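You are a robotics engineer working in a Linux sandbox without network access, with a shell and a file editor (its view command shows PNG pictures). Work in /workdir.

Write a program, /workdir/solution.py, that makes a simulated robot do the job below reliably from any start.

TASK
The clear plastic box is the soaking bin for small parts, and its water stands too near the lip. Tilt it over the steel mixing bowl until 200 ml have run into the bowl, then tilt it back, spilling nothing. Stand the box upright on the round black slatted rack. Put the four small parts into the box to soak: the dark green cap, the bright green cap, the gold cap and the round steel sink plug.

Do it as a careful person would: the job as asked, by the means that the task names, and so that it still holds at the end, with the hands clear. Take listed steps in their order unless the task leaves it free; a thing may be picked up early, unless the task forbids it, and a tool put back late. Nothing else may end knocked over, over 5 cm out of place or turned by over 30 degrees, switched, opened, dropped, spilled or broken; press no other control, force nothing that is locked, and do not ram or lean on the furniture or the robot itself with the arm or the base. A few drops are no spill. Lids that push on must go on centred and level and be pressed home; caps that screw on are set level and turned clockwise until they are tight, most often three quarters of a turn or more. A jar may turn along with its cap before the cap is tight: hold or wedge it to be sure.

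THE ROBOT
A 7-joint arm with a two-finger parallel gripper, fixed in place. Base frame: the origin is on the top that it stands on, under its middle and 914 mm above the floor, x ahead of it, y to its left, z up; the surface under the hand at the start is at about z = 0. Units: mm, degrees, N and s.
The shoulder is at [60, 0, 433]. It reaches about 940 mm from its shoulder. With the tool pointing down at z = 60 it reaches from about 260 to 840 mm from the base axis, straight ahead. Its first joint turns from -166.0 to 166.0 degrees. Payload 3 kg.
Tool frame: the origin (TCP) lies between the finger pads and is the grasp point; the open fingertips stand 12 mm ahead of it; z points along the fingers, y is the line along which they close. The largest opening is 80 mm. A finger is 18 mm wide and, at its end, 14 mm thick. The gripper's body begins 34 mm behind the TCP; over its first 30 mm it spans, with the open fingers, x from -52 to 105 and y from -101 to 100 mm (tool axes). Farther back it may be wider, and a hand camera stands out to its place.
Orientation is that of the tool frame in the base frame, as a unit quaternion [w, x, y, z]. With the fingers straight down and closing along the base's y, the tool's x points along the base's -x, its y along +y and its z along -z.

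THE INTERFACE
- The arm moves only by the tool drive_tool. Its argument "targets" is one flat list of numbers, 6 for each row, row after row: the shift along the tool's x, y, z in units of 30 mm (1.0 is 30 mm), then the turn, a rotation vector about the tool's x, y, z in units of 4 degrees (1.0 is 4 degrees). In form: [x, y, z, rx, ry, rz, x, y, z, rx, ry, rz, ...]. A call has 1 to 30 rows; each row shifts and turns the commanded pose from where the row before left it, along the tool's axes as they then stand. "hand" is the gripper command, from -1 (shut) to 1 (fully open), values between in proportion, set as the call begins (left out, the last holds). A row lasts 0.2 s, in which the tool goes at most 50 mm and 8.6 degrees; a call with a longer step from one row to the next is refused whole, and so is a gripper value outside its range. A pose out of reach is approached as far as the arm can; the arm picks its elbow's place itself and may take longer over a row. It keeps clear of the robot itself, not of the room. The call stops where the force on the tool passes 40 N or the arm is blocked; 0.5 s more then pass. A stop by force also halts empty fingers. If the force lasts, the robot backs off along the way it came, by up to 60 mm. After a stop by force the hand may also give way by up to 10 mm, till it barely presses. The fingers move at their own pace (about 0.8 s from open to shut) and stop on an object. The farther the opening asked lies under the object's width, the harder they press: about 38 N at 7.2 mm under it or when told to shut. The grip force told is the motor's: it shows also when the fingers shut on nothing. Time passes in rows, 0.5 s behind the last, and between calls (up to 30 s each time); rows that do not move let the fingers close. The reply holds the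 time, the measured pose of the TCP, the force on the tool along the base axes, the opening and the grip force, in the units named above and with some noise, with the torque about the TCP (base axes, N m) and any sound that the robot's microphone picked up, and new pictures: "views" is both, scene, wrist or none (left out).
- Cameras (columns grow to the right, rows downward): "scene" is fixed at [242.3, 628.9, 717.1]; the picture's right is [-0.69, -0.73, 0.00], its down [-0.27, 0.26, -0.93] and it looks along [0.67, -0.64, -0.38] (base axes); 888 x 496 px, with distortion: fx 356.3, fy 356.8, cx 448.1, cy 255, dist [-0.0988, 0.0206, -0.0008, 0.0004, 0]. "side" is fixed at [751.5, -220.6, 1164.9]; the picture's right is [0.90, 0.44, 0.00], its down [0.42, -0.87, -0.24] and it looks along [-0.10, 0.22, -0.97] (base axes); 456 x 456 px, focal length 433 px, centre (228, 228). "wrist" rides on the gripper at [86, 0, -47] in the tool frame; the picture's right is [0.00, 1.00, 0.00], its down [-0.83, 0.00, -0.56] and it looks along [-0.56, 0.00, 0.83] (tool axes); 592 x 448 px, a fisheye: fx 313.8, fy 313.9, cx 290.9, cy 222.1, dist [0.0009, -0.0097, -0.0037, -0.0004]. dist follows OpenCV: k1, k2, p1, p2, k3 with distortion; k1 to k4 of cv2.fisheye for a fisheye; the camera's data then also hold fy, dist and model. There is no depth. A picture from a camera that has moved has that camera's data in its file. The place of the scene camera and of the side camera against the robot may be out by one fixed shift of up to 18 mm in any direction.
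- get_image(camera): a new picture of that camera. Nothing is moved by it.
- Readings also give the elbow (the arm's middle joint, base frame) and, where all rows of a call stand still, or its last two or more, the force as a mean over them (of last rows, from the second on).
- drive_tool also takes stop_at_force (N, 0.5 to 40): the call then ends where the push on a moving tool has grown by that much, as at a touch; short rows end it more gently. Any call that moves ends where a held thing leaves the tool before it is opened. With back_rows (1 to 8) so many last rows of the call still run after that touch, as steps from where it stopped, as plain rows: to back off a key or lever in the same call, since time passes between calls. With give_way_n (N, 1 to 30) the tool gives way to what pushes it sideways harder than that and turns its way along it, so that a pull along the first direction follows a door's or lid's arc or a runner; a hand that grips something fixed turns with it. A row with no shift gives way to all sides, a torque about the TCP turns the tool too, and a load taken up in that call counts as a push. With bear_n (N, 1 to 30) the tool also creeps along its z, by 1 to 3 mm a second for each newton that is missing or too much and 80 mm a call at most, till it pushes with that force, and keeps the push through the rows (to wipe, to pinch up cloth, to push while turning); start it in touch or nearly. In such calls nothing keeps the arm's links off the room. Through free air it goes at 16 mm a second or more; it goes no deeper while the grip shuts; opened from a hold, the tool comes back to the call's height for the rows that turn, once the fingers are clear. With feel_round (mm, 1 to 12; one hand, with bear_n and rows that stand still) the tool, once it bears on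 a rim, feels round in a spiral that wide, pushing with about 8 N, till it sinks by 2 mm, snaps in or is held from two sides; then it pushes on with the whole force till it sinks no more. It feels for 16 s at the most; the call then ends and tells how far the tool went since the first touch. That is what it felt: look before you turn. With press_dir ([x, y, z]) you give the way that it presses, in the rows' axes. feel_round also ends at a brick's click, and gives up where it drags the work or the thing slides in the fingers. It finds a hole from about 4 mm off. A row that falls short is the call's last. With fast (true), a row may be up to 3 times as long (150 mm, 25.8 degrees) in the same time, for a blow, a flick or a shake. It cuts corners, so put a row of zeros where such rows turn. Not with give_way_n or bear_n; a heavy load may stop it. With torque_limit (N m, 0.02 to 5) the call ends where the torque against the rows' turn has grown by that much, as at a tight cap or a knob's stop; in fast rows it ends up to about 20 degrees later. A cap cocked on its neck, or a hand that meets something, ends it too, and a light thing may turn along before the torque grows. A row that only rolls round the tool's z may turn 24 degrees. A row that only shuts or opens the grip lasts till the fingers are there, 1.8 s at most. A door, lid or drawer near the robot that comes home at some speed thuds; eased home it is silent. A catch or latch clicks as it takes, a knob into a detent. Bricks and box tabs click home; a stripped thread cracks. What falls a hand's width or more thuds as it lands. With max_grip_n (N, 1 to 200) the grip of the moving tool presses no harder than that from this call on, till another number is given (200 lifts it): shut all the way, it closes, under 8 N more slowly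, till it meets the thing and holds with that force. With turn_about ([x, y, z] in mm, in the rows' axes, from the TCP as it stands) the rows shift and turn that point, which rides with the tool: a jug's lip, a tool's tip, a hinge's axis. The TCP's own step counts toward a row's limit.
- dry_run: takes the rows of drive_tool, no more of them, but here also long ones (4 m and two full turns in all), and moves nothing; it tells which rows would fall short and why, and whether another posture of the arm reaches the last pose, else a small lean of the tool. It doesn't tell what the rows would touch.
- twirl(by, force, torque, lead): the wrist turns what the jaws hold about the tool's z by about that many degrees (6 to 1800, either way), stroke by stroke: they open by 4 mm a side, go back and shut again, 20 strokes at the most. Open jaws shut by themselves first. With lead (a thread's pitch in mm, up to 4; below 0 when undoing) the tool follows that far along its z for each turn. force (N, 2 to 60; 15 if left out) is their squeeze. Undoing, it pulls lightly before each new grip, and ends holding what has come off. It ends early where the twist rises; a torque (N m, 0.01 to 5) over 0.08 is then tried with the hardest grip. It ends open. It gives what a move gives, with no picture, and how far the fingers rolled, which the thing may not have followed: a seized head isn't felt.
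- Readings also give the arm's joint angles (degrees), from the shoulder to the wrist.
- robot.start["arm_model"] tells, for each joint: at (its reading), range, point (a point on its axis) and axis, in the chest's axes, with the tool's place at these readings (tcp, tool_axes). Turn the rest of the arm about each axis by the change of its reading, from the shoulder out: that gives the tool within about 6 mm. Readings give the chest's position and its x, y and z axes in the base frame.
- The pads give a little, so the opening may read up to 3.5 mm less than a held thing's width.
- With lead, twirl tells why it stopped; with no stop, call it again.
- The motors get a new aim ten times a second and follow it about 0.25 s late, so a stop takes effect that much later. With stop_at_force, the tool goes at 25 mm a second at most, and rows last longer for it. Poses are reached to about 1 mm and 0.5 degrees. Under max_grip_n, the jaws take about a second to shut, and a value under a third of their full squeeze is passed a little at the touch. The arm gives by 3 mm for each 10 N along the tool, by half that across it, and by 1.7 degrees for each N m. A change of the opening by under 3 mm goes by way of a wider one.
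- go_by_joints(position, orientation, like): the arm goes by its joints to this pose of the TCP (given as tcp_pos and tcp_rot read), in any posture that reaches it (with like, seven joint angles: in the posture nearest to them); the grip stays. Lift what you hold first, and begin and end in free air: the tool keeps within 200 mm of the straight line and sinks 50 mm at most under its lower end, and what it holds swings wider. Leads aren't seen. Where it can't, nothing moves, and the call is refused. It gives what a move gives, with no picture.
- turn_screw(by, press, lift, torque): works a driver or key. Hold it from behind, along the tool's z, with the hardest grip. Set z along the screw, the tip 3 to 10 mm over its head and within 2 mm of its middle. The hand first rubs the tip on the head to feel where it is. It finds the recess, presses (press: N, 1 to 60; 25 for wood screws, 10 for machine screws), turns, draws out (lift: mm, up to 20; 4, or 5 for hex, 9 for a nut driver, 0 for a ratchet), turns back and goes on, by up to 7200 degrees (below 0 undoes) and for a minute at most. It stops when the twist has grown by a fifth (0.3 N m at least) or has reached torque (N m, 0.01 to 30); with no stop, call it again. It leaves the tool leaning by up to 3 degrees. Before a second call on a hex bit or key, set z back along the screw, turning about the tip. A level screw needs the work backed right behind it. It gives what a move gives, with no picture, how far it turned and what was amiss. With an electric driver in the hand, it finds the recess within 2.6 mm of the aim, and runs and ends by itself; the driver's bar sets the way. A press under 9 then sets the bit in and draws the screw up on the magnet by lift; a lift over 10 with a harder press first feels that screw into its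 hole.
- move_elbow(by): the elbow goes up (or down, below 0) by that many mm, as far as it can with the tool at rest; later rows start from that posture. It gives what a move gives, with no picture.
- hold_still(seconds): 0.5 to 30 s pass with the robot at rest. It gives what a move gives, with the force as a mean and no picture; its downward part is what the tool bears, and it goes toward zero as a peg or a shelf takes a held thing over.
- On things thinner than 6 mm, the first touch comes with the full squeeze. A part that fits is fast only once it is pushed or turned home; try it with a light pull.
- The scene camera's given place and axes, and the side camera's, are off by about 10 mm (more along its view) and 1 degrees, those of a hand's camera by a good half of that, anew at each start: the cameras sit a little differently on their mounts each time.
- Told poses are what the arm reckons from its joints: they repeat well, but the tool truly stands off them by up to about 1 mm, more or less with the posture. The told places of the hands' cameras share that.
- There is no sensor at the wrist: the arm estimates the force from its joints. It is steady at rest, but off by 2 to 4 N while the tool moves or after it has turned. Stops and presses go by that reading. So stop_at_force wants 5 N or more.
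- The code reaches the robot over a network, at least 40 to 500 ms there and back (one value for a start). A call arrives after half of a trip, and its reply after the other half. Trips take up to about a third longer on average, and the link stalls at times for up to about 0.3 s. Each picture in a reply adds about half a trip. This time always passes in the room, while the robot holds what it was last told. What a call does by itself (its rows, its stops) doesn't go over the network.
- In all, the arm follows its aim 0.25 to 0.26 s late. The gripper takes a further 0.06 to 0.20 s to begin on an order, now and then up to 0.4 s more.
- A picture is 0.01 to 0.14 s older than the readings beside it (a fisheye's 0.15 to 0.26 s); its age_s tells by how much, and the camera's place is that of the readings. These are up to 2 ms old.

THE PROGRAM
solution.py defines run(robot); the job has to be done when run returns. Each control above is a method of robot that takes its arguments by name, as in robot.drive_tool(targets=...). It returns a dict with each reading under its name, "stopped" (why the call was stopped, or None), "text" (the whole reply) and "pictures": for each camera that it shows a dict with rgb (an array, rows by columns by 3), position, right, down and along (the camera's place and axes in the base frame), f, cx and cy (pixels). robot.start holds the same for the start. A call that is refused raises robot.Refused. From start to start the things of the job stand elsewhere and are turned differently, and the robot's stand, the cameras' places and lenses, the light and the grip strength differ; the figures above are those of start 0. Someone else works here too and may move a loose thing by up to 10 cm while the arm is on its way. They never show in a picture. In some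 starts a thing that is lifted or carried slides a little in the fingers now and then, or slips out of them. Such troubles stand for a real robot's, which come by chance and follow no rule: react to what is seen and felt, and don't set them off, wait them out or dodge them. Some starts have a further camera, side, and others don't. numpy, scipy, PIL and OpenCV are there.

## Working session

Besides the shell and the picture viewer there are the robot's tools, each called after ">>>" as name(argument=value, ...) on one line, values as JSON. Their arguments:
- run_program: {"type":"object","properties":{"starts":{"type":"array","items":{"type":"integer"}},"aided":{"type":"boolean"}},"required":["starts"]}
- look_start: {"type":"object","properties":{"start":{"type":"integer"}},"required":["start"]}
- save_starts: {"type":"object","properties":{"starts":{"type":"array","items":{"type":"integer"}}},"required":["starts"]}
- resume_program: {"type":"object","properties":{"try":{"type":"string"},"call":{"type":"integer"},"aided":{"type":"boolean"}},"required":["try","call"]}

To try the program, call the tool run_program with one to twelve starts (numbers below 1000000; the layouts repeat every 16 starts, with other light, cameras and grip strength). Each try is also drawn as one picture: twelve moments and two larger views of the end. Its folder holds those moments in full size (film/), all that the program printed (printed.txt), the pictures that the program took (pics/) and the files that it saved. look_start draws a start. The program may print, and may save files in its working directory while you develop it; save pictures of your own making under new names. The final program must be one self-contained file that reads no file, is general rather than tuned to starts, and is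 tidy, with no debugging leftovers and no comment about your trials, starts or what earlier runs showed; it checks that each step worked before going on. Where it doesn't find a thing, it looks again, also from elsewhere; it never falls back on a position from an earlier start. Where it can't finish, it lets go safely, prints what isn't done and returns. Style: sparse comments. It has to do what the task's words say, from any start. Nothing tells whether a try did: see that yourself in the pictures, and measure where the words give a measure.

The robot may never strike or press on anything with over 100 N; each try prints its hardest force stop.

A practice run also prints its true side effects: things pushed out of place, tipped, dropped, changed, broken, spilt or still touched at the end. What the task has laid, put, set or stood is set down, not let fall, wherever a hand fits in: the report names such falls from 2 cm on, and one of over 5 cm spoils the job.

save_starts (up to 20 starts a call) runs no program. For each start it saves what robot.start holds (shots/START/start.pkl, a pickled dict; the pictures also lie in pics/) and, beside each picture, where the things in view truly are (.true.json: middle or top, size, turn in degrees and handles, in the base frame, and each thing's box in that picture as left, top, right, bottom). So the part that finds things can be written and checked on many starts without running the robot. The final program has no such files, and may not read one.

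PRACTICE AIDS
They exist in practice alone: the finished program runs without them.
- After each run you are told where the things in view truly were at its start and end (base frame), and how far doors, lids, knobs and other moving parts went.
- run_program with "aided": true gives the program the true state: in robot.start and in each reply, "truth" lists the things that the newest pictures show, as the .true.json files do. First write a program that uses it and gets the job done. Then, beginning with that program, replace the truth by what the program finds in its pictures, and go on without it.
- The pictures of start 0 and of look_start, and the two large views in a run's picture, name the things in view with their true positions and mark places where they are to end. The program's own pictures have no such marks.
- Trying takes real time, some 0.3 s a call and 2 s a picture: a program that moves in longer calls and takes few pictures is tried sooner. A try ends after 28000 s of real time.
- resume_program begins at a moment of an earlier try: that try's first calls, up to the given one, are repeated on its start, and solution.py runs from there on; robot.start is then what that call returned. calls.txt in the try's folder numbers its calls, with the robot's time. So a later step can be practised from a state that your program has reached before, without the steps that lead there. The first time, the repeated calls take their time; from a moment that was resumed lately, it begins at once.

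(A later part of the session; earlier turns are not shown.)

```bash
cd /workdir && ls && ls src && wc -l src/* && cat mk.sh && cat alone.py
```

```text
alike.py
alone.pkl
alone.py
ana.py
boxlog.py
cam.py
caps.py
conf.pkl
conf.py
dev.py
e1.py
e2.py
e3.py
e4.py
e5.py
e6.py
ev.py
fault.py
final_034.py
first.py
first2.py
gold2.py
green.py
kin.py
lib.py
mk.sh
mkres.py
mont.py
pics
picseq.py
probe.py
recal.py
runs
shots
slide.py
solution.py
src
src_bak032
start0
summ.py
t.py
tap.py
ties.py
ties2.py
v
vol.py
zfit.py
zfit2.py
a_head.py
b_camera.py
c_find.py
d_motion.py
e_box.py
f_job.py
   45 src/a_head.py
  144 src/b_camera.py
  181 src/c_find.py
  185 src/d_motion.py
   51 src/e_box.py
  485 src/f_job.py
 1091 total
cd /workdir; if [ "$1" = final ]; then cat src/*.py > solution.py; else cat src/*.py tap.py > solution.py; fi; python3 -m pyflakes solution.py 2>/dev/null | head; python3 -c "import ast;ast.parse(open('/workdir/solution.py').read())"
from dev import *
from multiprocessing import Pool
class R: start=dict(tcp_pos=[0,0,0],tcp_rot=[0,0,1,0],grip_width=80,stopped=None)
def feats(views,place):
    out=[]
    for f in (1.8,2.1,2.5):
        ring=place+f*15.4*circle(36)+[0,0,10]; r=[]
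        for v in views:
            val,clear=v.sample(ring[None],v.soft); col=GOLD_CAP.colour(*val[0].T)*clear[0]
            if clear.mean()>0.8: r.append(col.sum()/clear.sum())
        out+= [max(r),np.mean(r)] if r else [9,9]
    return out
def go(d):
    L=tap(d); j=Job(R); out=[]; T0={}
    for e in L[:12]: T0.update(e['now'])
    if 'gold' not in T0: return out
    def add(tag,V,c,half,truth):
        for s in j.sought(GOLD_CAP,V,c,half,0.2):
            if s.score>0.1: out.append((tag,d[-3:],apart(s.place,truth)<20,s.score,feats(V,s.place),s.place[:2].round().astype(int).tolist()))
    sv=[e for e in L if e['tag'].endswith('survey') and 'wrist' in e['o']]
    add('survey',[view_of(e,L) for e in [L[0]]+sv[:4]],*WORKSPACE,T0['gold']['centre'])
    if '039' in d:
        for g in sv[4:7],sv[7:11],sv[11:15]: add('survey',[view_of(e,L) for e in g],*WORKSPACE,T0['gold']['centre'])
    if d[5:8] in('038','039'):
        E=[e for e in L if e['tag']=='_body/look_at']; k=3 if '038' in d else 2
        for i in range(0,len(E),k):
            V=[view_of(e,L) for e in E[i:i+2]]; c=at(E[i]['o']['tcp_pos'],0)
            for u in V[:1],V[1:],V: add('close',u,c,170,T0['gold']['centre'])
    else:
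        for e in L:
            if e['tag']=='soak/find/look_at' and apart(e['T']['gold']['centre'],e['o']['tcp_pos'])<80 and e['T']['gold']['centre'][2]<15:
                add('close',[view_of(e,L)],at(e['o']['tcp_pos'],0),170,e['T']['gold']['centre'])
    return out
if __name__=='__main__':
    with Pool(2) as P: O=sum(P.map(go,sorted(glob.glob('runs/03[012389]_*'))),[])
    pickle.dump(O,open('alone.pkl','wb'))
    for tag in 'survey','close':
        for true in True,False:
            o=[x for x in O if x[0]==tag and x[2]==true]; F=np.array([x[4] for x in o]); cut=F[:,2]==9
            print(tag,true,len(o),'cut off',cut.sum(),'score',np.percentile([x[3] for x in o],[0,10,50,100]))
            print(np.percentile(F[(F<9).all(1)],[0,10,50,90,100],axis=0).T)
```

```bash
cd /workdir && cat src/c_find.py
```

```text
# ---------------------------------------------------------------- finding things

def ramp(value, low, high):
    return np.clip((value - low) / (high - low), 0, 1)


def oval(length, width, squareness=2.0, n=72):
    rays = circle(n) * [length, width, 0]
    return rays / np.linalg.norm(rays[:, :2] / [length, width], squareness, axis=1, keepdims=True)


def rounded(length, width, radius, n=72):
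    a = np.linspace(0, np.pi / 2, 12)
    arc = np.stack([length - radius + radius * np.cos(a), width - radius + radius * np.sin(a)], 1)
    loop = np.vstack([arc, arc[::-1] * [-1, 1], -arc, arc[::-1] * [1, -1], arc[:1]])
    way = np.append(0, np.cumsum(np.linalg.norm(np.diff(loop, axis=0), axis=1)))
    marks = np.arange(n) * way[-1] / n
    return np.stack([np.interp(marks, way, loop[:, 0]), np.interp(marks, way, loop[:, 1]), np.zeros(n)], 1)


@dataclass(frozen=True, eq=False)
class Edge:
    """A level contour, its heights on the near and the far side, and the change of tones going in across it."""
    ring: np.ndarray
    near: float
    far: float
    step: tuple
    sharp: bool = False


@dataclass(frozen=True, eq=False)
class Kind:
    """A thing's size, its colour against the counter, its edges and the least score that they may have."""
    name: str
    radius: float
    height: float
    colour: callable
    edges: tuple
    least: float = 0.15
    round: bool = True


def cap(name, radius, height, colour, step):
    return Kind(name, radius, height, colour, (Edge(oval(radius, radius), 2.5, height - 0.5, step),))


def greyish(light, green, yellow):
    return ramp(green, 0.025, 0.06) * ramp(yellow, -0.06, -0.11) * ramp(green, 0.26, 0.2)


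def pale(light, green, yellow):
    return greyish(light, green, yellow) * ramp(light, -0.55, -0.3)


DARK_CAP = cap("dark green cap", 11.8, 16,
               lambda l, g, y: ramp(g, 0.1, 0.2) * ramp(g, 0.55, 0.42) * ramp(y, -0.28, -0.18), (0, 5, 0))
BRIGHT_CAP = cap("bright green cap", 15.2, 17, lambda l, g, y: ramp(g, 0.25, 0.4), (0, 3, 0))
GOLD_CAP = cap("gold cap", 15.4, 20, lambda l, g, y: ramp(y, 0.12, 0.3) * ramp(g, -0.3, -0.2), (0, 0, 3))
PLUG = Kind("sink plug", 33.1, 27, pale, (Edge(oval(33.1, 33.1), 3, 2.5, (-1, 14, -8), sharp=True),
                                          Edge(oval(27.7, 27.7), 6, 6, (5, 6, -5), sharp=True)), 0.22)
PARTS = (DARK_CAP, BRIGHT_CAP, GOLD_CAP, PLUG)
RACK = Kind("rack", 89.7, 18, lambda l, g, y: ramp(l, -0.25, -0.55) * ramp(y, 0.1, 0.02),
            (Edge(oval(89.7, 89.7), 11.5, 16, (-1.5, 3, -3)),), 0.35)
BOWL = Kind("mixing bowl", 129.8, 124, greyish, (Edge(oval(129.8, 129.8), 124, 123, (0, 7, -7)),), 0.4)
FULL_BOX = Kind("box", 81, 61, lambda l, g, y: pale(l, g, y) * ramp(g, 0.02, 0.11) * ramp(l, 0.5, 0.25),
                (Edge(oval(71.8, 37.7, 4), 35.1, 35.1, (-1.5, 12, -6)),), 0.55, round=False)
RACKED_BOX = Kind("box on the rack", 81, 61, lambda l, g, y: ramp(g, 0.085, 0.125) * ramp(l, 0.5, 0.25),
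                  (Edge(oval(68.6, 36, 4), 16, 16, (0, 12, -6)), Edge(rounded(81, 45, 24), 59, 59, (1.5, 10, -6))),
                  0.38, round=False)

# How the parts show against the water; of the plug only the knob stands out.
WET = {DARK_CAP: cap("wet cap", 11.8, 16, lambda l, g, y: ramp(g, 0.15, 0.2) * ramp(g, 0.5, 0.4), (0, 10, 5)),
       BRIGHT_CAP: BRIGHT_CAP,
       GOLD_CAP: GOLD_CAP,
       PLUG: Kind("knob", 10, 27, lambda l, g, y: ramp(g, 0.125, 0.075) * ramp(y, 0.12, 0.02),
                  (Edge(oval(10, 10), 18, 25, (-1, -15, 10)),))}


@dataclass
class Sighting:
    place: np.ndarray
    yaw: float = 0.0
    score: float = 0.0

    def pose(self):
        return self.place, turn(z=self.yaw)


def candidates(kind, views, centre, half, count=4):
    """Places where the colour fills the outline and stops at it, best first."""
    edge = kind.edges[0]
    length, width = edge.ring[:, :2].max(0)
    step = max(width / 9, 2.0)
    border = float(np.clip(width / 2, 10, 25))
    points = grid(centre, half + length + 2 * border, step, centre[2] + (edge.near + edge.far) / 2)
    maps = []
    for view in views:
        colour, clear = view.sample(points, blur(kind.colour(*np.moveaxis(view.tones, -1, 0)), 1.0))
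        distance = np.linalg.norm(points - view.told_place, axis=2)
        weight = (clear * (view.told_place[2] > 0.5 * distance) * 400 / np.maximum(distance, 250)).astype(np.float32)
        maps.append((colour * weight, weight))
    colour, weight = np.sum(maps, axis=0)
    yaws = [0] if kind.round else range(0, 180, 10)
    scores = []
    for yaw in yaws:
        inner, outer, far = (stamp(edge.ring * [1 + g / length, 1 + g / width, 1] @ turn(z=yaw).T,
                                   length + 2 * border, step) for g in (0, border / 3, border * 4 / 3))
        inside, ring = (cv2.filter2D(colour, -1, k / k.sum()) / (cv2.filter2D(weight, -1, k / k.sum()) + 0.03)
                        for k in (inner, far - outer))
        seen = cv2.filter2D((weight > 0).astype(np.float32), -1, inner / inner.sum())
        scores.append((inside - ring) * ramp(seen, 0.2, 0.6))
    best = np.max(scores, axis=0) * (np.abs(points[..., :2] - centre[:2]).max(2) <= half)
    peaks = np.argwhere((best == ndimage.maximum_filter(best, int(1.5 * length / step))) & (best > 0.15))
    found = [Sighting(at(points[i, j], centre[2]), yaws[int(np.argmax([s[i, j] for s in scores]))], best[i, j])
             for i, j in peaks]
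    return sorted(found, key=lambda s: -s.score)[:count]


def stamp(outline, half, step):
    n = int(half / step) + 1
    image = np.zeros((2 * n + 1,) * 2, np.float32)
    return cv2.fillConvexPoly(image, np.round(16 * (outline[:, :2] / step + n)).astype(np.int32), 1, shift=4)


def tangents(loops):
    return np.roll(loops, -1, -2) - np.roll(loops, 1, -2)


def edge_strength(view, loops, step, gap, sharp=False):
    """For loops that run anticlockwise from above: the edge's strength summed where in sight, and that share."""
    pixels = view.project(loops)
    along = tangents(pixels)
    outward = along[..., ::-1] * [-1, 1] / (np.linalg.norm(along, axis=-1, keepdims=True) + 1e-9)
    image = (view.crisp if sharp else view.soft) @ np.float32(step)
    (inside, clear), (outside, also_clear) = (view.read(pixels + g * outward, image) for g in (-gap, gap))
    clear &= also_clear
    return (np.tanh(inside - outside) * clear).mean(-1), clear.mean(-1)


def edge_score(kind, views, poses, gap):
    """How well the kind's edges show at poses given as rows of x, y, z and yaw."""
    total = np.zeros((2, len(poses)))
    spin = Rotation.from_euler("z", poses[:, 3:], degrees=True).as_matrix().transpose(0, 2, 1)
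    for edge, view in itertools.product(kind.edges, views):
        loops = edge.ring @ spin + poses[:, None, :3]
        along, sight = tangents(loops), view.told_place - loops
        loops[..., 2] += np.where(along[..., 0] * sight[..., 1] < along[..., 1] * sight[..., 0], edge.near, edge.far)
        total += edge_strength(view, loops, edge.step, gap, edge.sharp)
    return total[0] / np.maximum(total[1], len(kind.edges) * (0.1 if kind is BOWL else 0.35))


def search(score, start, spans):
    """The best of ever finer grids round the start, and its score."""
    for ticks, shrink, gap in (11, 1, 3.0), (7, 0.3, 2.0), (5, 0.08, 1.5), (5, 0.025, 1.5):
        steps = [np.linspace(-span, span, ticks) * shrink if span else [0] for span in spans]
        poses = start + np.array(list(itertools.product(*steps)))
        scores = score(poses, gap)
        start = poses[np.argmax(scores)]
    return start, scores.max()


def refine(kind, views, guess, rise=0):
    views = [view for view in views if view.sample(guess.place + kind.edges[0].ring[None])[1].mean() > 0.05]
    span = min(0.7 * kind.radius, 20)
    pose, score = search(lambda poses, gap: edge_score(kind, views, poses, gap),
                         np.append(guess.place, guess.yaw), (span, span, rise, 0 if kind.round else 18))
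    return Sighting(pose[:3], pose[3], score)


def sightings(kind, views, centre, half, slack=0.0):
    """Candidates whose edges bear them out, best first."""
    found = []
    for guess in candidates(kind, views, centre, half):
        refined = refine(kind, views, guess)
        score = refined.score * guess.score
        # The shaded side of the bright cap looks like the dark cap.
        rivals = sightings(BRIGHT_CAP, views, refined.place, 8) if kind is DARK_CAP else []
        if refined.score >= (1 - slack) * kind.least and all(rival.score < 0.4 * score for rival in rivals):
            found.append(Sighting(refined.place, refined.yaw, score))
    return sorted(found, key=lambda s: -s.score)
```

```bash
cd /workdir && cat src/f_job.py
```

```text
# ---------------------------------------------------------------- the job

POUR_ML = 200.0
TRAVEL = 175.0                  # height of the TCP between things
CARRY = 150.0                   # height of the box's foot on its way
PINCH = np.array([0.0, 39.5, 46.5]), turn(x=-5) @ DOWN      # the tool on the box's long wall, in the box's frame
DEEPEST = 34                    # height of the TCP in the box at which the fingers clear a cap
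WALL = 1.0, 4.5                 # openings at which the fingers hold that wall
WORKSPACE = np.array([550.0, 100.0, 0.0]), 650.0            # middle and half width


@dataclass(frozen=True)
class Handling:
    """A part's width and height at the grip; where in the box it goes down, and where it is slid to."""
    width: float
    height: float
    entry: tuple
    spot: tuple


# The hand is too wide for the box's ends, so the larger caps push the first one there.
HANDLING = {DARK_CAP: Handling(24, 20, (-22, 0), (-29, 0)), BRIGHT_CAP: Handling(31, 21, (6, -13), (-20, -17.5)),
            GOLD_CAP: Handling(32, 22, (10, 13), (-20, 17.5)), PLUG: Handling(20, 23, (29.5, 0), (29.5, 0))}


def hand_on(box):
    """The tool's pose that holds the box at this pose."""
    return box[0] + box[1] @ PINCH[0], box[1] @ PINCH[1]


def pour_pose(lip, yaw, tilt, lift=0.0):
    axes = turn(z=yaw) @ turn(y=-tilt)
    below = ((SHELL - LIP) @ axes.T)[:, 2].min()
    return hand_on((at(lip, BOWL.height + 17 + lift - below) - axes @ LIP, axes))


def pour_plan(bowl):
    """The lip's place over the bowl, as near its middle as the arm reaches, and the box's yaw."""
    azimuth, radius = bearing(bowl), apart(bowl, SHOULDER)
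    for short in range(10, 101, 3):
        lip = polar(azimuth, radius - short, 0) + turn(z=azimuth)[:, 1] * 15
        if all(stretch(*pour_pose(lip, azimuth + 80, tilt)) < -3 for tilt in (0, 25, 50)):
            return lip, azimuth + 80
    raise NotDone("the mixing bowl is out of reach")


class Job:
    def __init__(self, robot):
        self.arm = Arm(robot)
        self.mount = np.zeros(6)
        self.ties = []
        self.neutral = None
        self.seen = {}
        self.held = None
        self.home = None        # the tool's pose where it took what it holds

    # ---- moving

    def check(self, arrived):
        if self.held and self.arm.opening < (WALL[0] if self.held is FULL_BOX else 8):
            kind, self.held = self.held, None
            self.seen[kind] = Sighting(at(self.arm.place, 0))
            raise Slipped(f"the {kind.name} slipped out of the fingers")
        if not arrived:
            raise NotDone(f"the arm was held up ({self.arm.stopped or 'out of reach'})")

    def move(self, place, axes=None, **options):
        if self.held is FULL_BOX:
            options = dict(speed=28, spin=5) | options
        self.check(self.arm.go(place, axes, **options))

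    def travel(self, place, axes):
        if self.held is FULL_BOX:
            self.check(self.arm.rise(CARRY + PINCH[0][2] - 10, speed=20))
            self.move(place, axes)
        else:
            self.check(self.arm.rise(TRAVEL))
            self.check(self.arm.swing(place, axes))

    def held_box(self):
        axes = self.arm.axes @ PINCH[1].T
        return self.arm.place - axes @ PINCH[0], axes

    def let_go(self, by):
        self.arm.grip(self.arm.opening + by)
        self.held = None
        self.move(self.arm.place + [0, 0, 50], speed=12)
        self.check(self.arm.rise(TRAVEL))

    # ---- looking

    def view(self, past_box=True):
        view = View(self.arm.picture(), self.arm.opening, self.mount, self.neutral)
        if past_box and self.held is FULL_BOX:
            place, axes = self.held_box()
            view.hide(place + SHELL @ axes.T)
        return view

    def calibrate(self, pairs, free=range(6)):
        self.ties += [tie_points(*pair) for pair in pairs]
        self.mount[:] = fit_mount(self.ties, self.mount, list(free))

    def survey(self, azimuths=(-40, 0, 40), radius=480, z=430):
        views = []
        for azimuth in azimuths if bearing(self.arm.place) < 0 else azimuths[::-1]:
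            self.travel(polar(azimuth, radius, z), pointing(azimuth, -15))
            views.append(self.view())
        return views

    def look_at(self, place, z, side=0):
        """A view of this place with the TCP at height z; each side gives another."""
        azimuth, radius = bearing(place), apart(place, SHOULDER)
        if self.held is FULL_BOX:
            spins = [turn(z=azimuth + yaw) for yaw in (90, 45, 135, 0, -45, -85)]
            poses = [hand_on((polar(azimuth, distance, z - 50) - spin @ [30, 170, 0], spin))
                     for distance in (radius, np.clip(radius - 80, 350, 800)) for spin in spins]
            poses = [pose for pose in poses if stretch(*pose) < -3 and apart(pose[0], SHOULDER) > 300]
            self.travel(*poses[side % len(poses)])
        else:
            stand = np.clip(radius - 30, 330, 700)
            lean = np.clip(np.degrees(np.arctan2(radius - stand + 86, z + 47)) - 20, -20, 0)
            yaw = (0, 100, -70, 50, 150)[side % 5]
            self.travel(polar(azimuth, stand, z), turn(z=azimuth) @ turn(y=-lean) @ pointing(yaw))
        return self.view()

    def within(self, kind, place, margin=0):
        return kind in self.seen and apart(place, self.seen[kind].place) < kind.radius + margin

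    def sought(self, kind, views, centre, half, slack=0.0):
        """Sightings that the arm could get at, best first."""
        return [found for found in sightings(kind, views, centre, half, slack)
                if apart(found.place, SHOULDER) < FARTHEST + 200 * (kind is BOWL)
                and not (kind in PARTS and self.within(BOWL, found.place, -20))]

    def glimpsed(self, kind, views):
        """Sightings from afar, where edges are fainter; a closer look has to bear them out."""
        return self.sought(kind, views, *WORKSPACE, slack=0.2)

    def spot(self, kind, views, near, half, sure=0.3):
        """Notes and returns the best sighting in these views, if there is a good one."""
        sights = self.sought(kind, views, at(near, RACK.height * (kind is RACKED_BOX)), half)
        if not sights or sights[0].score < sure:
            return None
        found = sights[0]
        if kind in PARTS and self.within(RACK, found.place, 10):
            raised = sightings(kind, views, at(found.place, RACK.height), 40)
            found = next((sight for sight in raised if self.within(RACK, sight.place)), found)
        found.yaw = wrap(found.yaw, self.seen.get(kind, found).yaw - 90, 180)
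        self.seen[kind] = found
        return found

    def guesses(self, kind):
        if kind in self.seen:
            yield self.seen[kind].place
        if self.held is FULL_BOX:
            for shift in 80 * circle(3):
                yield self.seen[kind].place + shift
        else:
            for where in ((-40, 0, 40), 480, 430), ((-55, -20, 20, 60), 600, 380), ((-70, -25, 25, 70), 340, 380):
                yield from (found.place for found in self.glimpsed(kind, self.survey(*where))[:3])

    def find(self, kind, side=0):
        """Looks where the thing was, then further afield; what is doubtful from one side must show from two."""
        for count, guess in enumerate(self.guesses(kind)):
            views = []
            for sure in (0.3, 0.08 + 0.3 * kind.least):
                views.append(self.look_at(guess, 340 if kind is BOWL else 260, side + 2 * count + len(views)))
                if found := self.spot(kind, views, guess, 170, sure):
                    for other in PARTS:
                        if other is not kind and other in self.seen:
                            self.spot(other, views, self.seen[other].place, 110)
                    return found
        raise NotDone(f"the {kind.name} was not found")

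    def confirm(self, kind):
        """Whether a new view shows the thing about where it was; its place is then brought up to date."""
        found = refine(kind, [self.view()], self.seen[kind])
        if found.score >= kind.least:
            self.seen[kind] = found
        return found.score >= kind.least

    def meet(self, kind, go):
        """Goes to a thing until it is seen to be still there."""
        steady = False
        for side in range(5):
            before = self.seen[kind].place
            go()
            if steady or self.confirm(kind) and apart(self.seen[kind].place, before) < 12:
                return
            steady = apart(self.find(kind, side).place, before) < 8
        raise NotDone(f"the {kind.name} does not stay in place")

    def close_in(self, kind, pose, opening, distances, attempt):
        """Brings the open fingers round a thing, looking again on the way. Tells whether they got there."""
        trusted = attempt > 2       # by then it has been found from several sides
        place, axes = pose()
        self.travel(at(place - 160 * axes[:, 2], place[2] + 160), axes)
        for distance in distances:
            if not (self.arm.feel(place - distance * axes[:, 2], axes, force=15, hand=opening / 40 - 1)
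                    and (self.confirm(kind) or trusted)):
                break
            place, axes = pose()
        else:
            if self.arm.feel(place, axes, force=10):
                return True
        self.move(place - 140 * axes[:, 2], axes, speed=25)
        return False

    def get_bearings(self):
        start = View(self.arm.robot.start["pictures"]["wrist"], self.arm.opening, self.mount)
        views = self.survey() + self.survey([0], 330, 400)
        self.neutral = np.median([view.neutral for view in views], axis=0)
        self.calibrate([(start, view) for view in views] + list(zip(views, views[1:])))
        for kind in (FULL_BOX, BOWL, RACK, *PARTS):
            for found in self.glimpsed(kind, [start] + views)[:1]:
                self.seen[kind] = found
        for kind in BOWL, RACK, FULL_BOX:
            self.find(kind)
        self.calibrate_at_box(views)

    def calibrate_at_box(self, views):
        """The waterline's known size tells the camera's height better than the counter's grain does."""
        place = self.seen[FULL_BOX].place
        close = [self.look_at(place, 190, side) for side in (0, 1)]
        nearest = min(views, key=lambda view: apart(view.told_place, place))
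        self.calibrate([close, (close[0], nearest), (close[1], nearest)])
        sights = [refine(FULL_BOX, [view], found, rise=8)
                  for view in close for found in candidates(FULL_BOX, [view], place, 170, count=2)]
        if rises := [sight.place[2] for sight in sights if sight.score > 0.65]:
            self.mount[2] += np.mean(rises)
            self.calibrate([], free=(0, 1, 3, 4, 5))
        self.spot(FULL_BOX, close, place, 170)

    def obstacles(self, but=(), box=None):
        points = [STAND]
        for kind, found in self.seen.items():
            if kind.round and kind not in but:
                ring = circle(int(kind.radius / 2) + 8)
                rings = {BOWL: [(131, 126), (115, 70)], PLUG: [(34, 8), (10, 28)]}.get(kind)
                points += [found.place + radius * ring + [0, 0, z]
                           for radius, z in rings or [(kind.radius + 1, kind.height + 2)]]
        if box:
            points.append(box[0] + SHELL @ box[1].T + [0, 0, 2])
        return np.vstack(points)

    # ---- the box

    def sag(self):
        """How much lower the box may hang once its rim has slid in between the pads."""
        return 40.0 * (self.arm.opening > WALL[1])

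    def check_hold(self):
        if not WALL[0] < self.arm.opening < WALL[1]:
            raise Slipped("the box is not held by its wall")

    def take_box(self, attempt):
        found = self.seen[FULL_BOX]
        sides = [Sighting(found.place, found.yaw + flip) for flip in (0, 180)]
        self.seen[FULL_BOX] = max(sides, key=lambda side: ease_of(*hand_on(side.pose()), 36, self.obstacles()))
        if not self.close_in(FULL_BOX, lambda: hand_on(self.seen[FULL_BOX].pose()), 36, (105, 40), attempt):
            raise Slipped("the box was not where it had been seen")
        self.arm.grip(0)
        self.held, self.home = FULL_BOX, (self.arm.place, self.arm.axes)
        for z, speed in (40, 5), (CARRY, 20):
            self.check_hold()
            self.move(self.home[0] + [0, 0, z], speed=speed)
        self.check_hold()

    def bring_box(self):
        """Takes the box to the bowl; with a poor hold it is set down and taken anew."""
        for attempt in range(7):
            with suppress(Slipped):
                self.take_box(attempt)
                self.meet(BOWL, lambda: self.travel(*pour_pose(*pour_plan(self.seen[BOWL].place), 0, lift=40)))
                return self.check_hold()
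            self.give_back()
            self.find(FULL_BOX, attempt + 1)
        raise NotDone("the box could not be held")

    def tilt(self, plan, start, end):
        """Turns the box about its lip, slowly where water runs."""
        stages = [(start, end)] if end < start else [(start, 15), (15, 32), (32, end)]
        for a, b in stages:
            spin = 0.6 if 15 <= a < b else 2
            self.check(self.arm.follow(lambda t: pour_pose(*plan, a + t * (b - a), self.sag() / 2), spin=spin))

    def pour(self):
        plan = pour_plan(self.seen[BOWL].place)
        self.move(*pour_pose(*plan, 0))
        tilt = tilt_for(POUR_ML)
        for _ in range(3):
            self.tilt(plan, 0, tilt)
            self.arm.wait(6)
            self.tilt(plan, tilt, 0)
            self.arm.wait(2)
            level = level_in(self.view(past_box=False), *self.held_box())
            if level is None or poured_at(level) > POUR_ML - 25:
                return
            tilt += min(tilt_for(POUR_ML) - tilt_for(max(poured_at(level), 50)), 10)
        raise NotDone(f"only about {poured_at(level):.0f} ml were poured")

    def on_rack(self, yaw):
        """The box's pose on the rack, at this yaw against its bearing."""
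        rack = self.seen[RACK].place
        azimuth, radius = bearing(rack), apart(rack, SHOULDER)
        return polar(azimuth, np.clip(235, radius, radius + 15), RACK.height), turn(z=azimuth + yaw)

    def room_left(self, yaw):
        """How well the box, stood at this yaw, suits the rest of the job."""
        box = self.on_rack(yaw)
        place, axes = hand_on(box)
        eases = [ease_of(place + [0, 0, z], axes, 30, self.obstacles([RACK])) for z in (0, 15)]
        eases += [self.drop_pose(kind, box)[0] for kind in PARTS]
        eases += [self.pick_pose(kind, box)[0] for kind in PARTS
                  if kind in self.seen and apart(self.seen[kind].place, box[0]) < 240]
        return min(eases) + 0.1 * sum(eases)

    def hover_over_rack(self, yaw):
        place, axes = hand_on(self.on_rack(yaw))
        self.travel(place + [0, 0, CARRY - 40], axes)
        self.move(place + [0, 0, 35 + self.sag()], axes, speed=20)

    def stand_box(self):
        for attempt in range(4):
            self.find(RACK, attempt)
            yaw = max(range(-105, 200, 15), key=self.room_left)
            self.meet(RACK, partial(self.hover_over_rack, yaw))
            place, axes = hand_on(self.on_rack(yaw))
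            if self.arm.feel(place + [0, 0, 14], axes):
                self.arm.feel(place - [0, 0, 7], axes, speed=1)
            self.check(True)
            foot, axes = self.held_box()
            if self.arm.stopped and foot[2] < RACK.height + 16 + self.sag() / 2:
                del self.seen[FULL_BOX]
                self.seen[RACKED_BOX] = Sighting(at(foot, RACK.height), rotvec(axes)[2])
                self.release_box()
                if not self.confirm(RACKED_BOX):
                    self.find(RACKED_BOX)
                return
        raise NotDone("the box found no footing on the rack")

    def release_box(self):
        """Sinks with a loose grip first, or the rim may hang on the outer pad and be dragged along."""
        self.arm.grip(self.arm.opening + 4)
        self.arm.feel(self.arm.place - [0, 0, 6], speed=2)
        self.let_go(19)

    # ---- the parts

    def pick_pose(self, kind, box, shunned=()):
        """The roomiest way to a part, unlike those that have failed, and its ease."""
        handling = HANDLING[kind]
        place = self.seen[kind].place + [0, 0, handling.height]
        obstacles = self.obstacles([kind, RACK] if self.seen[kind].place[2] else [kind], box)
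        obstacles = np.vstack([obstacles[np.linalg.norm(obstacles - place, axis=1) < 260], STAND[:1]])
        poses = [within_reach(place, pointing(bearing(place) + yaw, lean))
                 for yaw in range(-105, 200, 15) for lean in (0, -10, 10, -20, 20, -30, 30)]
        eases = [ease_of(*pose, handling.width + 24, obstacles)
                 - sum(10 * (pose[1][:, 1] @ axes[:, 1]) ** 2 for axes in shunned) for pose in poses]
        return max(zip(eases, poses), key=lambda option: option[0])

    def drop_pose(self, kind, box, foot=None):
        """As deep in the box as the opening hand fits, and its ease. `foot` is the part's, in the tool's frame."""
        handling = HANDLING[kind]
        foot = np.array([0, 0, handling.height]) if foot is None else foot
        rim = box[0] + np.vstack([RIM, MOUTH]) @ box[1].T + [0, 0, 2]
        spot = box[0] + box[1] @ [*handling.spot, 0]
        obstacles = self.obstacles([RACK, *PARTS])
        options = []
        for yaw in rotvec(box[1])[2] + np.array([90, -90]):
            axes = within_reach(spot + [0, 0, 40], pointing(yaw))[1]
            for z in range(DEEPEST, 76):
                place = at(spot - axes @ foot, spot[2] + z)
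                if clearance(place, axes, handling.width + 6, rim) > 2:
                    break
            options.append((ease_of(place, axes, 0, obstacles) - 0.5 * (z - 45), (place, axes)))
        return max(options, key=lambda option: option[0])

    def pick(self, kind, attempt, shunned):
        """Tells whether the part is in the fingers."""
        handling = HANDLING[kind]
        axes = self.pick_pose(kind, self.seen[RACKED_BOX].pose(), shunned)[1][1]
        if self.close_in(kind, lambda: (self.seen[kind].place + [0, 0, handling.height], axes),
                         handling.width + 24, (130, 50), attempt):
            self.arm.grip(0)
            if 10 < self.arm.opening < handling.width + 4:
                self.held, self.home = kind, (self.arm.place, axes)
                self.move(self.arm.place - 150 * axes[:, 2], speed=25)
                return True
            self.let_go(20)
        shunned.append(axes)
        return False

    def entry_pose(self, kind, foot, z=None):
        """The pose that has the part's foot over its entry, at height z or else as deep as it goes."""
        handling, box = HANDLING[kind], self.seen[RACKED_BOX].pose()
        place, axes = self.drop_pose(kind, box, foot)[1]
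        place, axes = within_reach(at(place, z or place[2]), axes)
        return at(box[0] + box[1] @ [*handling.entry, 0] - axes @ foot, place[2]), axes

    def put_in(self, kind):
        """A part that meets the rim may sit off the fingers' middle, so it is tried to either side."""
        for offset in 0, 5, -5, 9, -9:
            foot = [0, 0, -HANDLING[kind].height] @ self.home[1] + [offset, 0, 0]
            self.meet(RACKED_BOX, lambda: self.travel(*self.entry_pose(kind, foot, TRAVEL)))
            self.move(*self.entry_pose(kind, foot, TRAVEL))
            self.move(*self.entry_pose(kind, foot, 118))
            self.arm.feel(*self.entry_pose(kind, foot), force=6)
            self.check(True)
            if not self.arm.stopped or self.arm.place[2] < RACK.height + RIM_HEIGHT + 8:
                place, axes = self.drop_pose(kind, self.seen[RACKED_BOX].pose(), foot)[1]
                self.arm.feel(at(place, self.arm.place[2]), axes, speed=3)
                return self.let_go(5)
        raise NotDone(f"the {kind.name} would not go into the box")

    def soaks(self, kind, view):
        box = self.seen[RACKED_BOX].pose()
        return any(found.score > 0.12 and in_box(found.place, box)
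                   for found in sightings(WET[kind], [view], box[0] + [0, 0, FLOOR], 75))

    def seen_soaking(self, kind):
        place = self.seen[RACKED_BOX].place
        return any(self.soaks(kind, self.look_at(place, 200, side)) for side in range(3))

    def soak(self, kind):
        shunned = []
        for attempt in range(10):
            if in_box(self.find(kind, attempt).place, self.seen[RACKED_BOX].pose()):
                break
            try:
                if not self.pick(kind, attempt, shunned):
                    continue
                self.put_in(kind)
                if self.soaks(kind, self.view()) or self.seen_soaking(kind):
                    break
            except Slipped:
                if apart(self.arm.place, self.seen[RACKED_BOX].place) < 130 and self.seen_soaking(kind):
                    break
        else:
            raise NotDone(f"the {kind.name} could not be picked up")
        del self.seen[kind]

    # ---- all in order

    def give_back(self):
        """Sets down what is held where it was taken, and leaves the hand clear."""
        if self.held:
            place, axes = self.home
            if apart(self.arm.place, place) > 40:
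                self.travel(place + [0, 0, CARRY], axes)
            if self.arm.place[2] > place[2] + 60:
                self.move(place + [0, 0, 60], axes, speed=20)
            self.arm.feel(place, axes, speed=3)
            self.let_go(28)
        self.arm.rise(TRAVEL + 50)

    def attempt(self, steps, what):
        try:
            for step in steps:
                step()
            return True
        except (NotDone, self.arm.robot.Refused) as why:
            print(f"Not done: {what}, as {why}.")
        with suppress(NotDone, self.arm.robot.Refused):
            self.give_back()
        return False

    def run(self):
        if not (self.attempt([self.get_bearings, self.bring_box, self.pour], "the pour and all after it")
                and self.attempt([self.stand_box], "standing the box on the rack and filling it")):
            return
        for kind in PARTS:
            self.attempt([partial(self.soak, kind)], f"soaking the {kind.name}")
        self.attempt([self.last_look], "the last check")

    def last_look(self):
        self.meet(RACKED_BOX, lambda: None)
        if apart(self.seen[RACKED_BOX].place, self.seen[RACK].place) > 40:
            raise NotDone("the box no longer stands on the middle of the rack")
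        self.give_back()


def run(robot):
    Job(robot).run()
```

```bash
cd /workdir && cat src/a_head.py src/b_camera.py; cat first2.py alike.py dev.py; diff final_034.py solution.py
```

```text
"""Pour 200 ml from the soaking box into the bowl, stand the box on the rack and put four small parts into it."""
import itertools
from contextlib import suppress
from dataclasses import dataclass
from functools import partial

import cv2
import numpy as np
from scipy import ndimage
from scipy.optimize import brentq, least_squares
from scipy.spatial.transform import Rotation


# ---------------------------------------------------------------- geometry

def turn(x=0.0, y=0.0, z=0.0):
    return Rotation.from_rotvec([x, y, z], degrees=True).as_matrix()


def rotvec(matrix):
    return Rotation.from_matrix(matrix).as_rotvec(degrees=True)


def wrap(angle, low=-180.0, period=360.0):
    return (angle - low) % period + low


def at(point, z):
    return np.array([point[0], point[1], z], float)


def circle(n):
    a = np.arange(n) * 2 * np.pi / n
    return np.stack([np.cos(a), np.sin(a), np.zeros(n)], 1)


def grid(centre, half, step, z=0.0):
    ticks = np.arange(-half, half + step / 2, step)
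    x, y = np.meshgrid(centre[0] + ticks, centre[1] + ticks)
    return np.dstack([x, y, np.full_like(x, z)])


def blur(image, sigma):
    return cv2.GaussianBlur(image, (0, 0), sigma)


# ---------------------------------------------------------------- wrist camera

CAMERA_PLACE = np.array([86.0, 0.0, -47.0])
CAMERA_AXES = np.array([[0.0, -0.8268, -0.5625], [1.0, 0.0, 0.0], [0.0, -0.5625, 0.8268]])


def tones(rgb):
    """Logarithmic lightness, greenness and yellowness."""
    red, green, blue = np.moveaxis(np.log(rgb + 8), -1, 0)
    return np.dstack([np.log(rgb.mean(2) + 8), green - red, (red + green) / 2 - blue])


class View:
    """A wrist picture. `mount` is the shared correction of the camera's place (in tool axes) and of its axes."""

    def __init__(self, picture, opening, mount, neutral=None):
        self.rgb = picture["rgb"].astype(np.float32)
        self.told_place = np.array(picture["position"], float)
        self.told_axes = np.array([picture["right"], picture["down"], picture["along"]], float).T
        self.focal = np.array([picture["f"], picture["fy"]])
        self.middle = np.array([picture["cx"], picture["cy"]])
        self.dist = np.array(picture["dist"], float)
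        self.mount = mount
        self.clear = self.unhidden(opening)
        self.tones = tones(self.rgb)
        self.neutral = self.counter_tone() if neutral is None else neutral
        self.tones -= self.neutral
        self.soft = blur(self.tones, 0.8)
        self.crisp = self.soft - blur(self.tones, 8.0)

    def pose(self, mount=None):
        mount = self.mount if mount is None else mount
        return self.told_place + self.told_axes @ (mount[:3] @ CAMERA_AXES), self.told_axes @ turn(*mount[3:])

    def bend(self, angle):
        return angle * np.polyval([*self.dist[::-1], 1.0], angle * angle)

    def lens(self, local):
        radius = np.hypot(local[..., 0], local[..., 1]) + 1e-9
        angle = np.minimum(np.arctan2(radius, local[..., 2]), 1.4)
        return self.middle + self.focal * local[..., :2] * (self.bend(angle) / radius)[..., None]

    def project(self, points):
        place, axes = self.pose()
        return self.lens((points - place) @ axes)

    def hit(self, pixels, z=0.0, mount=None):
        flat = (np.asarray(pixels, float) - self.middle) / self.focal
        radius = np.linalg.norm(flat, axis=-1, keepdims=True) + 1e-9
        angle = radius.copy()
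        for _ in range(6):
            angle += radius - self.bend(angle)
        place, axes = self.pose(mount)
        rays = np.concatenate([flat / radius * np.sin(angle), np.cos(angle)], -1) @ axes.T
        return place + rays * ((z - place[2]) / np.minimum(rays[..., 2], -0.02))[..., None]

    def unhidden(self, opening):
        rows, columns = self.rgb.shape[:2]
        mask = np.zeros((rows, columns), np.uint8)
        cv2.circle(mask, tuple(int(v) for v in self.middle), int(1.01 * self.focal[0]), 1, -1)
        mask[:3] = mask[:, :3] = mask[:, -3:] = 0
        mask[int(0.87 * rows):] = 0
        for side in (-1, 1):
            corners = [(x, side * (opening / 2 + y), z) for x in (-13, 13)
                       for y, z in ((-4, 15), (18, 15), (-4, -34), (32, -34), (32, -20))]
            pixels = self.lens((np.array(corners) - CAMERA_PLACE) @ CAMERA_AXES)
            cv2.fillConvexPoly(mask, cv2.convexHull(pixels.astype(np.int32)), 0)
        return mask

    def hide(self, points):
        """Leave out what a held thing covers."""
        cv2.fillConvexPoly(self.clear, cv2.convexHull(self.project(points).astype(np.int32)), 0)
        return self

    def counter_tone(self):
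        """Tones of the speckled counter, which has more grain in all directions than anything else."""
        light = blur(self.tones[..., 0], 1.0)
        gx, gy = cv2.Sobel(light, -1, 1, 0), cv2.Sobel(light, -1, 0, 1)
        xx, yy, xy = (blur(np.clip(v, -0.3, 0.3), 6.0) for v in (gx * gx, gy * gy, gx * gy))
        grain = (xx + yy - np.hypot(xx - yy, 2 * xy)) * self.clear * (light > np.log(45))
        return np.median(self.tones[grain > np.percentile(grain, 90)], axis=0)

    def read(self, pixels, image):
        """Values of an image at pixels (rows x columns x 2), and which of these are in sight."""
        pixels = pixels.astype(np.float32)
        values = cv2.remap(image, pixels, None, cv2.INTER_LINEAR, borderMode=cv2.BORDER_REPLICATE)
        return values, cv2.remap(self.clear, pixels, None, cv2.INTER_NEAREST) > 0

    def sample(self, points, image=None):
        return self.read(self.project(points), self.rgb if image is None else image)


def tie_points(first, second):
    """Pixels of the same spots of the counter's grain in two views."""
    low, high = sorted((first, second), key=lambda v: v.told_place[2])
    step = float(np.clip(high.told_place[2] / 330, 0.7, 1.6))
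    centre = (2 * low.hit(low.middle) + high.hit(high.middle)) / 3
    points = grid(centre, 260 * step, step)
    images, seen = [], np.ones(points.shape[:2], np.uint8)
    for view in (first, second):
        values, clear = view.sample(points)
        grey = np.log(values.mean(2) + 10)
        images.append(blur(grey, 1.0) - blur(grey, 6.0))
        seen &= clear
    half, reach = 16, int(22 / step)
    margin = half + reach
    seen = cv2.erode(seen, np.ones((2 * half + 1,) * 2, np.uint8))
    pairs = []
    for i, j in itertools.product(range(margin, len(points) - margin, 26), repeat=2):
        if not seen[i, j]:
            continue
        patch = images[0][i - half:i + half + 1, j - half:j + half + 1]
        field = images[1][i - margin:i + margin + 1, j - margin:j + margin + 1]
        match = cv2.matchTemplate(field, patch, cv2.TM_CCOEFF_NORMED)
        _, best, _, (u, v) = cv2.minMaxLoc(match)
        if best < 0.7 or not (0 < u < 2 * reach and 0 < v < 2 * reach):
            continue
        shift = [u - reach + vertex(match[v, u - 1:u + 2]), v - reach + vertex(match[v - 1:v + 2, u]), 0]
        cv2.circle(match, (u, v), 5, 0, -1)
        if match.max() < best - 0.2:
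            pairs.append((first.project(points[i, j]), second.project(points[i, j] + step * np.array(shift))))
    return first, second, np.array(pairs).reshape(-1, 2, 2), step


def vertex(three):
    return 0.5 * (three[0] - three[2]) / min(three[0] - 2 * three[1] + three[2], -1e-9)


def fit_mount(ties, guess, free):
    """The correction of the camera's mount that makes the views agree on the counter; only `free` terms change."""
    def mount_with(terms):
        mount = guess.copy()
        mount[free] = terms
        return mount

    def misfit(terms):
        mount = mount_with(terms)
        gaps = [(a.hit(pixels[:, 0], 0, mount) - b.hit(pixels[:, 1], 0, mount))[:, :2].ravel() / step
                for a, b, pixels, step in ties if len(pixels)]
        return np.concatenate(gaps + [mount / [10, 10, 10, 1, 1, 1]])

    rough = least_squares(misfit, guess[free], loss="soft_l1", f_scale=1.0).x
    return mount_with(least_squares(misfit, rough, loss="cauchy", f_scale=0.7).x)
from dev import *
from multiprocessing import Pool
class R: start=dict(tcp_pos=[0,0,0],tcp_rot=[0,0,1,0],grip_width=80,stopped=None)
def go(d):
    L=tap(d); j=Job(R); neutral=L[-1]['state']['neutral']
    mk=lambda e: View(dict(e['o']['wrist'], rgb=rgb_of(e)), e['o']['grip_width'], j.mount)
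    start=mk(L[0]); views=[mk(e) for e in L if e['tag']=='get_bearings/survey'][:4]
    j.calibrate([(start,v) for v in views]+list(zip(views,views[1:]))); T=L[12]['T']; out=d[-3:]
    for n in ('box','bowl','rack','dark','bright','gold','plug'):
        k=KINDS[n]; g=j.glimpsed(k,[start]+views)
        if g: j.seen[k]=g[0]
        out+=' %s %s'%(n,'NONE' if not g else ('ok' if apart(g[0].place,T[n]['centre'])<15 else 'WRONG')+' %.2f/%.2f'%(g[0].score,g[1].score if len(g)>1 else 0))
    return out
if __name__=='__main__':
    with Pool(2) as P:
        for o in P.map(go,sys.argv[1:]): print(o)
from dev import *
from multiprocessing import Pool
class R: start=dict(tcp_pos=[0,0,0],tcp_rot=[0,0,1,0],grip_width=80,stopped=None)
NAMES=('dark','bright','gold','plug','bowl','rack','box')
def go(d):
    L=tap(d); j=Job(R); T={}
    for e in L: T.update(e['now'])
    j.seen[BOWL]=Sighting(at(T['bowl']['centre'],0))
    E=[e for e in L if e['tag'].endswith('look_at') and 'get_bearings' not in e['tag'] and 'wrist' in e['o']]; out=[]
    k=3 if '038' in d else 2
    for i in range(0,len(E),k):
        V=[view_of(e,L) for e in E[i:i+2]]; c=at(E[i]['o']['tcp_pos'],0); c=polar(bearing(c),apart(c,SHOULDER)+10,0)
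        for n in NAMES:
            kind=KINDS[n]
            for use,sure in ((V[:1],0.3),(V[1:],0.3),(V,0.08+0.3*kind.least)):
                for s in j.sought(kind,use,c,170):
                    true=apart(s.place,T[n]['centre'])<20
                    out.append((n,d[-3:],len(use),true,s.score,s.score>=sure,s.place[:2].round().astype(int).tolist(),E[i]['n']))
    return out
if __name__=='__main__':
    with Pool(2) as P: O=sum(P.map(go,sorted(glob.glob('runs/03[89]_*'))),[])
    for n in NAMES:
        for u in 1,2:
            t=[o[4] for o in O if o[0]==n and o[2]==u and o[3]]; f=sorted([o for o in O if o[0]==n and o[2]==u and not o[3]],key=lambda o:-o[4])
            print(n,u,'true',len(t),np.percentile(t,[0,10,50]).round(2) if t else '','false accepted',sum(o[5] for o in f),[(o[1],o[7],o[6],round(float(o[4]),2)) for o in f[:7] if o[4]>.08])
import os; os.environ["OMP_NUM_THREADS"]="1"; os.environ["OPENBLAS_NUM_THREADS"]="1"
import glob, pickle, os, sys, time
import numpy as np
for f in sorted(glob.glob('/workdir/src/*.py')):
    exec(compile(open(f).read(), f, 'exec'))
def load(d):
    log = pickle.load(open(d + '/log.pkl', 'rb'))
    mount = np.zeros(6)
    if os.path.exists(d + '/mount.npy'): mount[:] = np.load(d + '/mount.npy')
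    V = {}; T = {}
    for tag, o in log:
        V.setdefault(tag, []).append(View(o['pictures']['wrist'], o['grip_width'], mount))
        for t in o.get('truth', []):
            n = t['name']
            if n == 'lid': n = 'gold' if t['size'][2] > 19 else 'bright'
            n = {'food box': 'box', 'steel mixing bowl': 'bowl', 'trivet': 'rack', 'green bottle cap': 'dark'}.get(n, n)
            T[n] = t
    return V, T, mount
DIRS = sorted(glob.glob('/workdir/runs/00[56]_start*'), key=lambda d: int(d.split('start')[1]))
def u8(a): return np.clip(a, 0, 255).astype(np.uint8)
def tile(ims, cols, out, rgb=True):
    ims = [u8(i if i.ndim == 3 else np.dstack([i] * 3)) for i in ims]
    h = max(i.shape[0] for i in ims); w = max(i.shape[1] for i in ims)
    M = np.zeros(((len(ims) + cols - 1) // cols * h, cols * w, 3), np.uint8)
    for k, i in enumerate(ims): M[k // cols * h:k // cols * h + i.shape[0], k % cols * w:k % cols * w + i.shape[1]] = i
    cv2.imwrite(out, M[:, :, ::-1])
from scipy.optimize import minimize
BOX = FULL_BOX; SOAKER = RACKED_BOX
KINDS = dict(dark=DARK_CAP, bright=BRIGHT_CAP, gold=GOLD_CAP, plug=PLUG, rack=RACK, bowl=BOWL, box=BOX)
np.set_printoptions(precision=2, suppress=True, linewidth=200)
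import json
def pic(f, mount, opening=3, neutral=None):
    p = json.load(open(f[:-4] + '.json')); p['rgb'] = cv2.imread(f)[:, :, ::-1].copy()
    return View(p, opening, mount, neutral)
def toolpose(v):
    R = v.told_axes @ CAMERA_AXES.T
    return v.told_place - R @ CAMERA_PLACE, R
def draw(im, px, col=(255, 0, 0), s=1):
    for u, w in px: cv2.circle(im, (int((u + .5) * s * 16 - 8), int((w + .5) * s * 16 - 8)), 14, col, -1, cv2.LINE_AA, 4)

from scipy.spatial.transform import Rotation as Rot
def short(t):
    n = t['name']
    if n == 'lid': n = 'gold' if max(t['size']) > 32.5 else 'bright'
    return {'food box': 'box', 'steel mixing bowl': 'bowl', 'trivet': 'rack', 'green bottle cap': 'dark'}.get(n, n)
def tap(d):
    if not os.path.exists(str(d)): d = sorted(glob.glob(f'/workdir/runs/*_start{d}/tap.pkl'))[-1][:-8]
    L = pickle.load(open(d + '/tap.pkl', 'rb')); T = {}
    for e in L:
        e['now'] = {short(t): t for t in e['o'].get('truth', [])}
        T = {**T, **e['now']}; e['T'] = T
        if 'mount' in e['state'] and not e['state'].get('toolmount'): e['state']['mount'][:3] = CAMERA_AXES @ e['state']['mount'][:3]
    return L
def rgb_of(e): return cv2.imdecode(np.frombuffer(e['o']['wrist']['png'], np.uint8), 1)
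def view_of(e, L=None):
    st = (L[-1] if L else e)['state']
    return View(dict(e['o']['wrist'], rgb=rgb_of(e)), e['o']['grip_width'], st.get('mount', np.zeros(6)), st.get('neutral'))
def tcp_of(e): return np.array(e['o']['tcp_pos']), Rot.from_quat(np.roll(e['o']['tcp_rot'], -1)).as_matrix()
def show(L, a=0, b=999, thing=None):
    for e in L[a:b]:
        o = e['o']
        if 'tcp_pos' not in o: print(e['n'], e['name'], o); continue
        c = coordinates(*tcp_of(e)); t = e['now'].get(thing)
        print(e['n'], '%.0f' % o['time'], e['tag'], ' '.join('%s=%s'%(k[:4], v if isinstance(v, str) else round(v, 2)) for k, v in e['kw'].items() if not isinstance(v,list) and k!='targets'), o['tcp_pos'], c[3:].round(), 'w', o['grip_width'], 'F', o['wrist_force'][2], (o['stopped'] or '')[15:50], (t['centre'], t['yaw'], t['tilt'], t['foot_top_z']) if t else '')
def sheet(L, ns, cols=3, scale=1, out='/workdir/v/m.png'):
    ims = []
    for n in ns:
        im = cv2.resize(rgb_of(L[n]), None, fx=scale, fy=scale, interpolation=cv2.INTER_AREA); cv2.putText(im, str(n), (2, 14), 0, .5, (255, 255, 0)); ims.append(im)
    tile(ims, cols, out)
def plug_set(key='plug', zmax=300):
    out = []
    for d in sorted(glob.glob('/workdir/runs/0*/tap.pkl')):
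        L = tap(d[:-8])
        if L[-1]['state'].get('neutral') is None: continue
        for e in L:
            t = e['now'].get(key)
            if 'wrist' in e['o'] and t and t['foot_top_z'][0] == 0 and t['tilt'] == 0 and e['o']['tcp_pos'][2] < zmax and e['o']['gripper_force'] < 10:
                out.append((d[-11:-8], e, L, t))
    return out
360c360
< def sightings(kind, views, centre, half):
---
> def sightings(kind, views, centre, half, slack=0.0):
368c368
<         if refined.score >= kind.least and all(rival.score < 0.4 * score for rival in rivals):
---
>         if refined.score >= (1 - slack) * kind.least and all(rival.score < 0.4 * score for rival in rivals):
736c736
<     def sought(self, kind, views, centre, half):
---
>     def sought(self, kind, views, centre, half, slack=0.0):
738c738
<         return [found for found in sightings(kind, views, centre, half)
---
>         return [found for found in sightings(kind, views, centre, half, slack)
741a742,745
>     def glimpsed(self, kind, views):
>         """Sightings from afar, where edges are fainter; a closer look has to bear them out."""
>         return self.sought(kind, views, *WORKSPACE, slack=0.2)
> 
763c767
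<                 yield from (found.place for found in self.sought(kind, self.survey(*where), *WORKSPACE)[:3])
---
>                 yield from (found.place for found in self.glimpsed(kind, self.survey(*where))[:3])
818c822
<             for found in self.sought(kind, [start] + views, *WORKSPACE)[:1]:
---
>             for found in self.glimpsed(kind, [start] + views)[:1]:
```

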